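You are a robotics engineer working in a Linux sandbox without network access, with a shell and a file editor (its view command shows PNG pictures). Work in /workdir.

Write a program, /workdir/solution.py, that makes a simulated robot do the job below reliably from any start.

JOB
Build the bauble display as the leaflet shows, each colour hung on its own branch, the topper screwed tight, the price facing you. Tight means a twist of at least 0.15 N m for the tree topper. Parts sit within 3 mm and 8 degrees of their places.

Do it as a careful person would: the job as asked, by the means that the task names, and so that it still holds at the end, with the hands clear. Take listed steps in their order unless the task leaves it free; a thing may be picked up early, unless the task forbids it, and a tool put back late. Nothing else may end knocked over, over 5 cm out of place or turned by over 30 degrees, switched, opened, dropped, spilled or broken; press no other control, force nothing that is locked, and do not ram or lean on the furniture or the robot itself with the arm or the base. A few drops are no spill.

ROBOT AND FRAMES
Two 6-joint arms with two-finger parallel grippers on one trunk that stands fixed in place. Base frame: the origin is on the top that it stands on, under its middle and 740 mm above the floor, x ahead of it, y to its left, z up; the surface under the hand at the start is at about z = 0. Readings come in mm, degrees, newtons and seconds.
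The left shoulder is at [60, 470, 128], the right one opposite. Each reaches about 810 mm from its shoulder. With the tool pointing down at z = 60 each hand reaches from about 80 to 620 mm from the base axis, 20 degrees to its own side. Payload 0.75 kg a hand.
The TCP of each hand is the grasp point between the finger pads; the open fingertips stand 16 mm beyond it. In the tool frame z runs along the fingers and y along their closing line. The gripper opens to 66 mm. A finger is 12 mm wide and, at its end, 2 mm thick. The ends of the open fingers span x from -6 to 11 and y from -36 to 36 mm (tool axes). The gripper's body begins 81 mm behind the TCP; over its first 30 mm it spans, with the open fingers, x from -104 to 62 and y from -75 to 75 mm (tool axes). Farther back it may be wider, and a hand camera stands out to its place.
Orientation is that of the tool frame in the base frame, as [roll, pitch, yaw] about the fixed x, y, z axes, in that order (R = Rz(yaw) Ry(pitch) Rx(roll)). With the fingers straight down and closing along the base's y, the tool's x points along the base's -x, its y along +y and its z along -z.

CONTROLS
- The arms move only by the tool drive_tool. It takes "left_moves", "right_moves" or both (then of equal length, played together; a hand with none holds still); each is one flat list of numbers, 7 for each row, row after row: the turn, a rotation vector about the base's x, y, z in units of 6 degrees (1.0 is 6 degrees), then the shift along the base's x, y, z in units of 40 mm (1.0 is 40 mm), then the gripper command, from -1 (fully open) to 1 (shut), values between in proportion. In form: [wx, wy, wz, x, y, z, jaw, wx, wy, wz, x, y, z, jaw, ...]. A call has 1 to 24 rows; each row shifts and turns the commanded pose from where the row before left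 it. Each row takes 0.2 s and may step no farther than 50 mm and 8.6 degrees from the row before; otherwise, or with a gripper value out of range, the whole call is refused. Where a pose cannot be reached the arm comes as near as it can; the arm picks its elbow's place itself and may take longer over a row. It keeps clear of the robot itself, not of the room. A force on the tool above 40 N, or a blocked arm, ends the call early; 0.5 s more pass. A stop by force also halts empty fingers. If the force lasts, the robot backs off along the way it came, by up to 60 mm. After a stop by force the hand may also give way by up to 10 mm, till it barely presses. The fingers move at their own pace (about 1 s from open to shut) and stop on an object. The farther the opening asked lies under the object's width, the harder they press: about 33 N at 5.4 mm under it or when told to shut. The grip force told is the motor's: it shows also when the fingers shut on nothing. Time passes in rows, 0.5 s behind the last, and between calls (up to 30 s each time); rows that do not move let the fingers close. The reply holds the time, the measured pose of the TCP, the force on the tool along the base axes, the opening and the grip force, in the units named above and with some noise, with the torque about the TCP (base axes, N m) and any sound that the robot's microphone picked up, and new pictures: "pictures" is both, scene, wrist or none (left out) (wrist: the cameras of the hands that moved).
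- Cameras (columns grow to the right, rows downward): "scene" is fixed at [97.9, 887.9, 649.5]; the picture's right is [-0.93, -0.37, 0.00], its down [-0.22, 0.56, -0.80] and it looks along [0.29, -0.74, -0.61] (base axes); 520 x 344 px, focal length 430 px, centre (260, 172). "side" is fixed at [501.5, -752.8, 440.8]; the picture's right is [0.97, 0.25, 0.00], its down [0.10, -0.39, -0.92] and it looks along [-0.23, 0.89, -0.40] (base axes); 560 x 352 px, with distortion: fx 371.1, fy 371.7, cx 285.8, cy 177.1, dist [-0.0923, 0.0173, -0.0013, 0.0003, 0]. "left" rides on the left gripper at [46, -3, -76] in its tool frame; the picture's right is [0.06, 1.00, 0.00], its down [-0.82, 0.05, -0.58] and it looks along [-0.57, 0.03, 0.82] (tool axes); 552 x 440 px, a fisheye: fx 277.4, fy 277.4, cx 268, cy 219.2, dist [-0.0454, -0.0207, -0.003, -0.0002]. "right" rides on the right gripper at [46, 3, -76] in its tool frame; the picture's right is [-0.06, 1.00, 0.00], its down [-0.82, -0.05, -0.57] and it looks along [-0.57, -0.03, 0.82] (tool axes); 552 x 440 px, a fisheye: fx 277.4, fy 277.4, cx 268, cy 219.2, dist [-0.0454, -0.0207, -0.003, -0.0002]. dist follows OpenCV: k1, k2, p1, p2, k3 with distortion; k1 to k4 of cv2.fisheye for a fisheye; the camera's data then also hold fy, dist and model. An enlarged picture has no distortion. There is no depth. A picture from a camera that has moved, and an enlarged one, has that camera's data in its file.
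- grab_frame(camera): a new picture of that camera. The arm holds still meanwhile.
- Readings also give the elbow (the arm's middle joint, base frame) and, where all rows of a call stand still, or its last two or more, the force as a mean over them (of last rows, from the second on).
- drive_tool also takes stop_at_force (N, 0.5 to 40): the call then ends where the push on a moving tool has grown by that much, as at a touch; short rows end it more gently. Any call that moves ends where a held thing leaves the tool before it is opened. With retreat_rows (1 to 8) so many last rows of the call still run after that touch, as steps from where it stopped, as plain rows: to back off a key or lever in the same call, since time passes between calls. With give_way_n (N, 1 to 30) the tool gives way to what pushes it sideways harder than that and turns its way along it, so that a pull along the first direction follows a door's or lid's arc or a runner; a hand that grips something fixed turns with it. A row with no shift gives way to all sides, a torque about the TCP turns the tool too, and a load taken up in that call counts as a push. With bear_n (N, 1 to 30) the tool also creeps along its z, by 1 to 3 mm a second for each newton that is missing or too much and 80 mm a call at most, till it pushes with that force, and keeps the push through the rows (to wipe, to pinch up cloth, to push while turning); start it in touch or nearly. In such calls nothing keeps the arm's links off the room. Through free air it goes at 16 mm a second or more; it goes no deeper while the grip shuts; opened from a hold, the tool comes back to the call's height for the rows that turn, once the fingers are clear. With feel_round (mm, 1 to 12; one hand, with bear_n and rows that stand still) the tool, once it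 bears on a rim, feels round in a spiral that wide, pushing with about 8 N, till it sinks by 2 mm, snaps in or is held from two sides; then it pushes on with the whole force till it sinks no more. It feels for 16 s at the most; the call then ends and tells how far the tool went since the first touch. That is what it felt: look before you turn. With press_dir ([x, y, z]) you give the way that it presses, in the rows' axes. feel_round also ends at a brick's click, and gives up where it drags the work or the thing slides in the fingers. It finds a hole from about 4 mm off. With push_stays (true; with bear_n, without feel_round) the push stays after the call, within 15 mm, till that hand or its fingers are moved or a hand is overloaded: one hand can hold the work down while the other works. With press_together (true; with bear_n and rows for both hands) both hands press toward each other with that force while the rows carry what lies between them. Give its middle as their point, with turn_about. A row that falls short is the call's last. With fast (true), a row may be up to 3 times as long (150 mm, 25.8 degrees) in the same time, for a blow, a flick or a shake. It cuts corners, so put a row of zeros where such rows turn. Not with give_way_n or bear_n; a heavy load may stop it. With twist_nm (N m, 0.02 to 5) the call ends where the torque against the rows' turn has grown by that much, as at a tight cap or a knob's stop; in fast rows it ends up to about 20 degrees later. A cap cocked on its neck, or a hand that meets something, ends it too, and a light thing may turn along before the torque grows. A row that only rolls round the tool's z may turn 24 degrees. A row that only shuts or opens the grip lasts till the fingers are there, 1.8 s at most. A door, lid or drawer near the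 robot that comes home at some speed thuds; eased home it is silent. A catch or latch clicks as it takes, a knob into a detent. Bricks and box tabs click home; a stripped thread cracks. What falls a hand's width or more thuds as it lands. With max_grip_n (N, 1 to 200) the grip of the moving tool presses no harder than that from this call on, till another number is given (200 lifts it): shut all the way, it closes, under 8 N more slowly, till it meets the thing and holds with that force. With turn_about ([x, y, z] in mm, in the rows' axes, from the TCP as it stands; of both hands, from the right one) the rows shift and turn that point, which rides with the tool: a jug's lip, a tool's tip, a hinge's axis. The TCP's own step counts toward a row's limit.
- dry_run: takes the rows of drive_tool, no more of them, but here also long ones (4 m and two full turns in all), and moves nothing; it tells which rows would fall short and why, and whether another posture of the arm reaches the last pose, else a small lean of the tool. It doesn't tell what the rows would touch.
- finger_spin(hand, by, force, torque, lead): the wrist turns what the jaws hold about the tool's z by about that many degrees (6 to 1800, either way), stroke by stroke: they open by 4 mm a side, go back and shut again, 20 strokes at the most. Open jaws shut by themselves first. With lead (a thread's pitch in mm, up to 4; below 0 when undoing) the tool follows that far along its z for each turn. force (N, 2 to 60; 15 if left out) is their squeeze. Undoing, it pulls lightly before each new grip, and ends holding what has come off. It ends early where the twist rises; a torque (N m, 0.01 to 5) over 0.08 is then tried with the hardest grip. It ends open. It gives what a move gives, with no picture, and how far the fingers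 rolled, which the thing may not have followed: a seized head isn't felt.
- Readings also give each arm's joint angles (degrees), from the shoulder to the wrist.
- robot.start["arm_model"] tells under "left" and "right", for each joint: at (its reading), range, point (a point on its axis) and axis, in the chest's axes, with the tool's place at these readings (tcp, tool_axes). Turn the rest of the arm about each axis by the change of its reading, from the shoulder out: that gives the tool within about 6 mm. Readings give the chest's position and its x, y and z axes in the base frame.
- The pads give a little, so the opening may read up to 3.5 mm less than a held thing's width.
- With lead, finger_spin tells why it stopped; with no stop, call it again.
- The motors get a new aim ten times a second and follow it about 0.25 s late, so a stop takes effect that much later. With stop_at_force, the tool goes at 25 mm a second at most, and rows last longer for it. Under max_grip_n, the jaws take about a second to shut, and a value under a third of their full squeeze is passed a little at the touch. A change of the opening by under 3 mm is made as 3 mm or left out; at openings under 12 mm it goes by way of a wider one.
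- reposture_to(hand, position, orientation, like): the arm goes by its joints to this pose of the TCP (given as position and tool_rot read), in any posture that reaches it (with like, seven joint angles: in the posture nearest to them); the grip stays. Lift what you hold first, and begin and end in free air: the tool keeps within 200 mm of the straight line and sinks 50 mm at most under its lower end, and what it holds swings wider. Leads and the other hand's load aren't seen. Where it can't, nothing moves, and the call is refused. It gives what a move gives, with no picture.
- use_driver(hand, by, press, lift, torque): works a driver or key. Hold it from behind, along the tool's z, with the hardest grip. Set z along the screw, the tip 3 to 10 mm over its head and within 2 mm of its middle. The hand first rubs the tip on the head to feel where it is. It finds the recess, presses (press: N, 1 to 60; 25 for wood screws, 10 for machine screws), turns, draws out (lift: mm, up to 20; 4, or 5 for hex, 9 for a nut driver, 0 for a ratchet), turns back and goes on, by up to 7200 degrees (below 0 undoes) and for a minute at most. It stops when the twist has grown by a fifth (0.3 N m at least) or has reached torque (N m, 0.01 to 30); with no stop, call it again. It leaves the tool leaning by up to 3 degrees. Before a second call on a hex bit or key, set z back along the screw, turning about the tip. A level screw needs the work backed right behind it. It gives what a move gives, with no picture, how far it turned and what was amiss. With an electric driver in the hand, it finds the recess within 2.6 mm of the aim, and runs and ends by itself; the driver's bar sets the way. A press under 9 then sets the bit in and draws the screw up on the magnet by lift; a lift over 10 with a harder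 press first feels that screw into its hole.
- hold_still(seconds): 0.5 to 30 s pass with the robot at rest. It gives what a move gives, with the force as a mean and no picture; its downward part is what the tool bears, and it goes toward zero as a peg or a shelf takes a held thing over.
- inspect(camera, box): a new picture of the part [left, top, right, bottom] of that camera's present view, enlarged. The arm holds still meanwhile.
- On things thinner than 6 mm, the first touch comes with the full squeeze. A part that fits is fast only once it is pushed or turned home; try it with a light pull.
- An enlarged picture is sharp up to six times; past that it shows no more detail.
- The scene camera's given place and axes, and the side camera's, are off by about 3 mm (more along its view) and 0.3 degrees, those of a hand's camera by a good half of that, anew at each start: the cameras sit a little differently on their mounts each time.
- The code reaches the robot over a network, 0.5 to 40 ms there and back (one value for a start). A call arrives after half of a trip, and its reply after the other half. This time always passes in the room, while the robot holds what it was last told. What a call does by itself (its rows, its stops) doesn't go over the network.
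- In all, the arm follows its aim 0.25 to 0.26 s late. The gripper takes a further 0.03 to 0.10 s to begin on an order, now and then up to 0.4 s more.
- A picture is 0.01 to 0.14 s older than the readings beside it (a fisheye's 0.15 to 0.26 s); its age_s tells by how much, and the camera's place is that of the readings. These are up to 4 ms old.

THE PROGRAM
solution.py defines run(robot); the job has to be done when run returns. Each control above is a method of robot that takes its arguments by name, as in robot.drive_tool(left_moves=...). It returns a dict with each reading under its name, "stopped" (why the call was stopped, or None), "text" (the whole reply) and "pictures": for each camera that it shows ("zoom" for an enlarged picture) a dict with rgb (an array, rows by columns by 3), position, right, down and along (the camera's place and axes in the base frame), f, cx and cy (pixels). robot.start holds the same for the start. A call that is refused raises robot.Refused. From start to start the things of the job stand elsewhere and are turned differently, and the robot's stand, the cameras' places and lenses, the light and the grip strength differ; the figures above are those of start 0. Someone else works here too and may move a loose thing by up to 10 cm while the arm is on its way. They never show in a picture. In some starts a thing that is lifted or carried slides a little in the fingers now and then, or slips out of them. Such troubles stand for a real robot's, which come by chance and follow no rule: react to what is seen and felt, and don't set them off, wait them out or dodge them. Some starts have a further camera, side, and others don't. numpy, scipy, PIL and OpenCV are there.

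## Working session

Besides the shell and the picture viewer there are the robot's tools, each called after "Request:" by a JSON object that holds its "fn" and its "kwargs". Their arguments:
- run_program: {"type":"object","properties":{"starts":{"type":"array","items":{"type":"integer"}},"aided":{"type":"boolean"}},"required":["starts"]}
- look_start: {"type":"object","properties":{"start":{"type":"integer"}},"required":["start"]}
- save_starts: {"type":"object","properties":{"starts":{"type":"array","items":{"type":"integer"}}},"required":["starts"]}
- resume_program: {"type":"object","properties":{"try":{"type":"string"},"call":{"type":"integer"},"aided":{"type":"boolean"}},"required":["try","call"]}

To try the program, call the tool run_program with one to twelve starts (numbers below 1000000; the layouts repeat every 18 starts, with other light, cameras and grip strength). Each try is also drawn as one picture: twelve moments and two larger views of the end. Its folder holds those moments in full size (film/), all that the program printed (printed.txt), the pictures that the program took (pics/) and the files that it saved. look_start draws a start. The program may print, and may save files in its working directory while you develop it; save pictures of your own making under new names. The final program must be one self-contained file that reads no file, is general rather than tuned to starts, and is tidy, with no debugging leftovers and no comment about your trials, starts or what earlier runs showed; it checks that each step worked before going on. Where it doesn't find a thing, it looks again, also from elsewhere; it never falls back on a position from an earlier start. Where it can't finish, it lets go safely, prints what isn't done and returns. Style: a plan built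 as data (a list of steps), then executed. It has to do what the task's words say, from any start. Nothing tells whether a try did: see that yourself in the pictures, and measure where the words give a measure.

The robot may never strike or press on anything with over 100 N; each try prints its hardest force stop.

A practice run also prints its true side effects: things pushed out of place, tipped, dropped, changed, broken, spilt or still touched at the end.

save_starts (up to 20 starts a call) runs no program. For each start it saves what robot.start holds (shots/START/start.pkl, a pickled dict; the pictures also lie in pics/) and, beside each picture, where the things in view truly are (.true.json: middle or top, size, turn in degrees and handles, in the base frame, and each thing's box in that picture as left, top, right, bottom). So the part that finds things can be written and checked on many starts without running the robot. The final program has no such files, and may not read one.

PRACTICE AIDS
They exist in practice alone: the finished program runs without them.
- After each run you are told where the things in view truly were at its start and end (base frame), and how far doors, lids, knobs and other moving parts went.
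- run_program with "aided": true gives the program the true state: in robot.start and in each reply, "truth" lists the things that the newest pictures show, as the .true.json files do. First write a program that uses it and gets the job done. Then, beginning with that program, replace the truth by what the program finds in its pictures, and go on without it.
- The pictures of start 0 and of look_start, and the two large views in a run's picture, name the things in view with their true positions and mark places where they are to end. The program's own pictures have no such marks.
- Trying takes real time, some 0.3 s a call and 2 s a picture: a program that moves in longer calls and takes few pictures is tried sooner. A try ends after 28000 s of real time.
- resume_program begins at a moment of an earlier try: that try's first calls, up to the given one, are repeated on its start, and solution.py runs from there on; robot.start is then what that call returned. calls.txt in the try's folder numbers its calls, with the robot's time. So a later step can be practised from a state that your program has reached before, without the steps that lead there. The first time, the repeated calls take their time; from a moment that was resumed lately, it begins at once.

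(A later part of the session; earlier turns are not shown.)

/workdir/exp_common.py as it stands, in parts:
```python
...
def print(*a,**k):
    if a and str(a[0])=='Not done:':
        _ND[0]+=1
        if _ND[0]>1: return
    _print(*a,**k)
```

View /workdir/v/a.png

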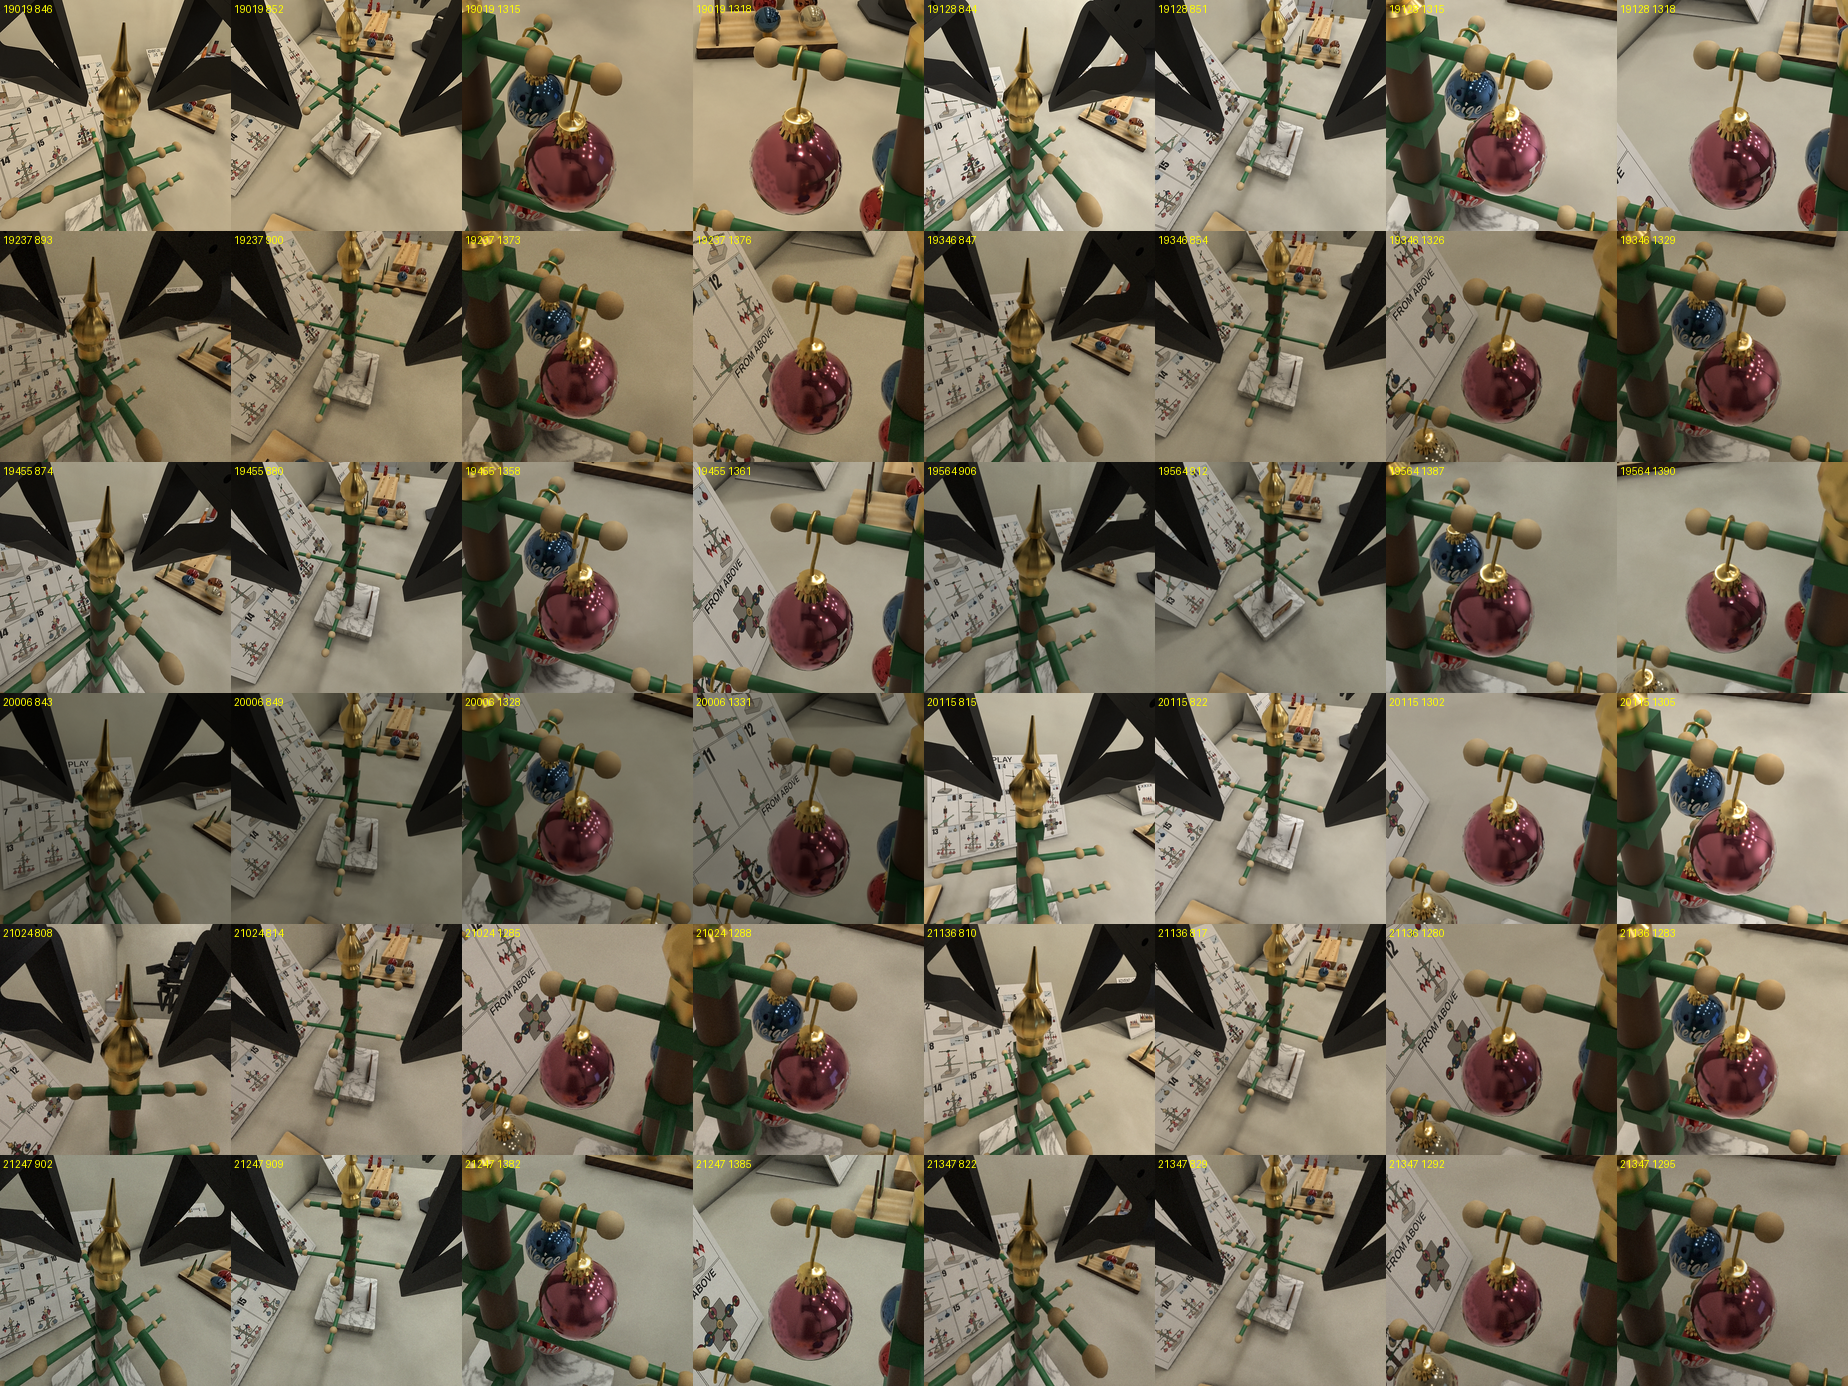

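View /workdir/runs/072_start19564/film.png

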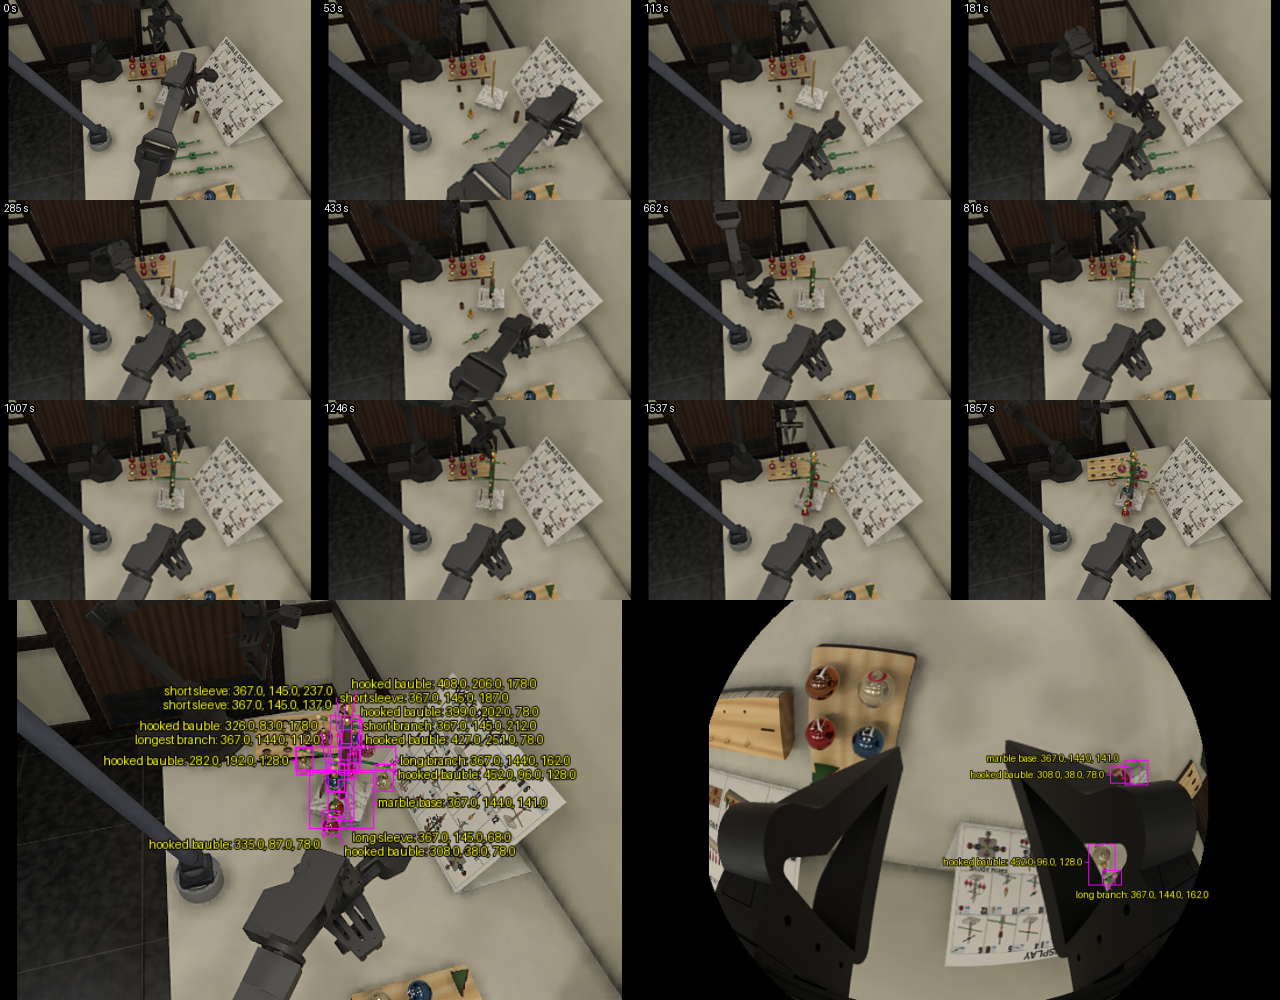

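```bash
cd /workdir; sed -n 75,150p src/h_post.py; cat > t121.py <<'EOF'
import numpy as np
# base; longest; 4 reds; long; 2 golds; short; 2 blues   (x, y, turn) from run 072
T={20006:"395 145 -79 395 145 102 381 209 10 407 82 12 370 264 12 419 26 12 395 145 -169 299 127 -79 491 164 -79 395 145 100 382 218 10 407 72 10",
20115:"358 136 -96 357 136 84 364 200 -8 351 72 -6 370 258 -5 345 15 -6 358 136 174 456 125 -96 260 147 -96 358 136 -99 347 62 -8 369 210 -8",
19019:"343 152 -112 343 152 68 367 212 -24 319 91 -22 388 264 -22 298 40 -22 343 152 158 252 189 -111 433 115 -111 343 152 -114 312 84 -24 373 220 -24",
19128:"409 135 -92 408 135 88 406 70 0 411 200 -5 404 13 -2 413 257 -2 409 135 179 311 137 -92 506 132 -91 409 135 88 412 209 -2 405 61 -3",
19237:"417 145 -84 417 145 92 415 211 -1 420 80 6 412 268 2 422 24 3 417 145 -175 320 137 -85 514 154 -85 417 145 -87 422 72 7 413 219 3",
19346:"361 120 -92 361 120 88 359 54 -1 363 184 -5 357 -3 -2 365 242 -2 361 120 178 262 124 -93 459 116 -92 361 120 -94 357 46 -3 365 194 -4",
19455:"389 99 -91 389 100 89 390 165 -4 388 35 3 391 222 -1 388 -23 -1 389 100 178 292 103 -92 488 97 -91 389 99 87 386 26 -3 393 173 -3",
19564:"367 144 -123 367 144 61 335 87 -27 399 202 -29 308 38 -29 427 251 -29 367 144 150 452 96 -120 282 192 -120 367 144 57 408 206 -33 326 83 -33",
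21024:"373 153 -82 373 153 97 365 218 6 381 89 10 357 274 7 389 33 8 373 154 -172 470 168 -81 277 139 -82 373 153 -84 381 80 6 365 227 6",
21136:"419 133 -91 418 133 89 419 198 -3 418 68 4 420 256 0 417 11 0 418 134 179 321 135 -90 517 132 -90 418 134 -92 421 207 -2 416 59 -1",
21247:"368 108 -86 368 108 -89 370 43 5 368 173 -2 370 -14 1 367 230 1 368 108 -177 271 103 -87 467 114 -87 368 108 92 366 182 2 371 34 2",
21347:"387 142 -94 387 141 -95 392 205 -8 382 77 -5 397 263 -5 377 20 -5 387 141 175 485 133 -94 289 149 -94 387 142 -97 379 69 -6 396 215 -6"}
w=lambda a:(a+45)%90-45
for s,t in T.items():
    a=np.array(t.split(),float).reshape(-1,3); d=[];r=[];b=[];db=[]
    for k,xs in ((1,(65,65,122,122)),(6,(98,98)),(9,(74,74))):
        u=np.array([np.cos(np.radians(a[k,2])),np.sin(np.radians(a[k,2]))]); b.append(w(a[k,2]-a[0,2])); n=np.radians(a[k,2]-b[-1]); v=np.array([np.cos(n),np.sin(n)])
        for i,x in enumerate(xs):
            p=a[k+1+i]; d.append(min(np.linalg.norm(p[:2]-a[k,:2]-g*x*u) for g in (1,-1))); r.append(abs(w(p[2]-a[k,2]))); db.append(min(np.linalg.norm(p[:2]-a[0,:2]-g*x*v) for g in (1,-1)))
    print(s,'branch turn',b,'bauble vs branch %.1f mm %.0f deg; vs base %.1f mm'%(max(d),max(r),max(db)))
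EOF
python t121.py
```

```text
full.py = whole PLAN (src/y_plan.py); pics.pkl now jpeg. t33.py = offline bauble feasibility. dry.py works on full.py
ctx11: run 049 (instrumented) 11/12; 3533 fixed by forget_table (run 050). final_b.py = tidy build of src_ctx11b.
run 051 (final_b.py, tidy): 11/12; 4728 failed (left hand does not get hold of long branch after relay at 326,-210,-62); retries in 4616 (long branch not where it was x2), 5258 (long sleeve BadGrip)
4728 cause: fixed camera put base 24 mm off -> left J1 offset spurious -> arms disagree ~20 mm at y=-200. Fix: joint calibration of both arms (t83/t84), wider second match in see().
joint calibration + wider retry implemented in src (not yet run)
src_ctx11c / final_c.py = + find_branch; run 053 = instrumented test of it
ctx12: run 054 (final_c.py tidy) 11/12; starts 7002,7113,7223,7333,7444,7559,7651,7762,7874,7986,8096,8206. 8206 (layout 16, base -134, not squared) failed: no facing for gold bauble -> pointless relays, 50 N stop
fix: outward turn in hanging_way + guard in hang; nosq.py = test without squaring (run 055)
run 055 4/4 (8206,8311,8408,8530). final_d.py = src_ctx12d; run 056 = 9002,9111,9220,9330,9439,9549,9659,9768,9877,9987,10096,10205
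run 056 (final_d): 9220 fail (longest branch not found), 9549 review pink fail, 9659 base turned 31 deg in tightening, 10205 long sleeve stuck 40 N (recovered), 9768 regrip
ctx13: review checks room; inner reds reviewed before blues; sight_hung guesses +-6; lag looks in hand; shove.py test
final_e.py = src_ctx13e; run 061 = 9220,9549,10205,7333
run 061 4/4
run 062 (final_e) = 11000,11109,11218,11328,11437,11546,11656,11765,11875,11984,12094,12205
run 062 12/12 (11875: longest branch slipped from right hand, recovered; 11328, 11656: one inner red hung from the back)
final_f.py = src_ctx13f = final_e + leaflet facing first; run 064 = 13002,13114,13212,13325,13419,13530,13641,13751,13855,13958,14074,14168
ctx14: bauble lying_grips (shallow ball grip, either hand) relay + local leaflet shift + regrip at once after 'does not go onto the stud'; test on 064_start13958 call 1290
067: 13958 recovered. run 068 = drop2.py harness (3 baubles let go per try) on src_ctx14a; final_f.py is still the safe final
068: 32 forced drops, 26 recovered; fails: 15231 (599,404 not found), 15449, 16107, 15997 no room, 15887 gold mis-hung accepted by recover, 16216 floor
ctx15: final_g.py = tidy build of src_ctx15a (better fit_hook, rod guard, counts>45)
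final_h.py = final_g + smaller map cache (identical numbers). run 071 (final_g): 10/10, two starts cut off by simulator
        for ahead, aside in offsets:
            base = shifted(seen, rot_z(heading(arm.tool[:, 2])) @ (ahead, aside, 0))
            if try_stud(arm, base, yaw, depth):
                return thing, yaw, base
    raise BadGrip(arm, "does not go onto the stud")


def slide_on(cell, name, seat):
    """Puts a sleeve or a branch on the post and carries it down to its seat."""
    arm = cell.left
    thing, yaw, base = onto_stud(cell, name, seat, 10)

    def lag(height, turned):
        """How far the hand stays above its aim. If that is much, the part may have slid in the fingers."""
        tool = above_stud(thing, base, yaw + turned, height)
        if not arm.move(tool, 4, free=False, rest=1) or arm.tool[2, 3] - tool[2, 3] > 10:
            cell.see_in_hand(arm)
        note("down", height, turned, difference(arm.tool, tool), cell.reply["left_contact_force"], cell.reply["stopped"])
        return arm.tool[2, 3] - tool[2, 3]

    bottom = seat[2, 3] - thing.kind.half - STUD_TOP + 1
    for height in np.linspace(max(bottom, -25), bottom, 2 + int((-25 - bottom) / 40)):
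        if not any(lag(height, turned) < allowed for turned, allowed in ((0, 4), (2, 4), (-2, 4), (0, 7), (4, 7), (-4, 7), (0, 12))):
            raise Trouble("the %s sticks on the post" % name)
    let_go(arm, base @ thing.goal)
    if not cell.see(arm, thing, 6) or abs(carry(inverse(base), thing.place[:3, 3])[2] - seat[2, 3]) > 4:
        raise Trouble("the %s is not on its seat" % name)
    cell.seat(thing)


def swing(arm, axis, start, end, stride, **options):
    """Takes a hand round an upright axis, with its grip, from one turn to another."""
    postures = [arm.q]
    for yaw in np.linspace(start, end, 2 + int(abs(end - start) / 8))[1:]:
        postures.append(arm.posture(axis @ upright(0, 0, 0, yaw) @ arm.grip.tool, postures[-1]))
        if postures[-1] is None:
            raise Trouble("the %s hand cannot reach round the post" % arm.side)
    arm.follow(postures[1:], stride, **options)


def overstretched(cell):
    """Whether the left arm would have to stretch to bring a bauble round the far ends of the lower branches."""
    ends = [end @ Bauble.grips[0].tool for end in (upright(155, 16, 75, -90), upright(16, 131, 125, 180))]
    return any(stretched(cell.left, cell.base @ upright(0, 0, 0, drift) @ end) for end in ends for drift in (0, -5))


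def turn_base(cell, branch, by):
    """Turns the base by a branch's hub. The pads give, so it may follow only part of the way."""
    arm = cell.left
    arm.grip = choose_grip(cell, arm, branch, branch.kind.deep_grips)
    if arm.grip is None:
        raise Trouble("there is no room to turn the base")
    arm.opening = arm.grip.opening
    arm.travel(backed(branch.place @ arm.grip.tool, 45), cell.room(arm))
    if not cell.see(arm, branch, 6):
        raise Trouble("the %s is not where it was" % branch.name)
    arm.settle(branch.place @ arm.grip.tool)
    arm.close()
    swing(arm, branch.place, 0, by, 4, free=False, rest=2)
    arm.drive([arm.trail.aim(arm.read)])
    note("turned", difference(arm.tool @ inverse(arm.grip.tool), branch.place), arm.width)
    arm.open_to(arm.grip.opening)
    arm.move(backed(arm.tool, 50), 10)
    arm.trace = []
    cell.move_base(cell.base @ upright(0, 0, 0, 0.7 * by))
    cell.follow_base()


def square_up(cell, name, most):
    """Where the base stands too far askew for the arm's reach, turns it toward the robot, by so many degrees at most."""
    goal = heading(cell.base[:, 0]) - np.clip(wrap(heading(cell.base[:, 0]) + 88), -most, most)
    for _ in range(4):
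        by = wrap(goal - heading(cell.base[:, 0]))
        if abs(by) > 4 and overstretched(cell):
            turn_base(cell, cell.fitted(name), by + 3 * np.sign(by))
20006 branch turn [np.float64(1.0), np.float64(0.0), np.float64(-1.0)] bauble vs branch 1.6 mm 2 deg; vs base 2.2 mm
20115 branch turn [np.float64(0.0), np.float64(0.0), np.float64(-3.0)] bauble vs branch 1.1 mm 2 deg; vs base 3.3 mm
19019 branch turn [np.float64(0.0), np.float64(0.0), np.float64(-2.0)] bauble vs branch 1.3 mm 2 deg; vs base 3.3 mm
19128 branch turn [np.float64(0.0), np.float64(1.0), np.float64(0.0)] bauble vs branch 1.6 mm 3 deg; vs base 1.4 mm
19237 branch turn [np.float64(-4.0), np.float64(-1.0), np.float64(-3.0)] bauble vs branch 1.4 mm 4 deg; vs base 7.9 mm
19346 branch turn [np.float64(0.0), np.float64(0.0), np.float64(-2.0)] bauble vs branch 1.2 mm 3 deg; vs base 1.4 mm
19455 branch turn [np.float64(0.0), np.float64(-1.0), np.float64(-2.0)] bauble vs branch 1.5 mm 4 deg; vs base 2.7 mm
19564 branch turn [np.float64(4.0), np.float64(3.0), np.float64(0.0)] bauble vs branch 1.3 mm 2 deg; vs base 8.3 mm
21024 branch turn [np.float64(-1.0), np.float64(0.0), np.float64(-2.0)] bauble vs branch 1.7 mm 3 deg; vs base 2.4 mm
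21136 branch turn [np.float64(0.0), np.float64(0.0), np.float64(-1.0)] bauble vs branch 1.2 mm 5 deg; vs base 1.7 mm
21247 branch turn [np.float64(-3.0), np.float64(-1.0), np.float64(-2.0)] bauble vs branch 1.4 mm 4 deg; vs base 7.5 mm
21347 branch turn [np.float64(-1.0), np.float64(-1.0), np.float64(-3.0)] bauble vs branch 1.1 mm 3 deg; vs base 3.9 mm
```

```bash
cd /workdir && cmp solution.py runs/072_start20006/solution.py && echo "solution.py is the file that ran in the last batch"; grep -cE "note\(|mark\(|pickle|open\(|traceback|truth" solution.py; tail -8 solution.py
```

```text
solution.py is the file that ran in the last batch
0
        print("Stopped:", error)
    stand_clear(cell)
    for step in steps:
        print("Not done:", step.words)


def run(robot):
    build(Cell(robot), list(PLAN))
```

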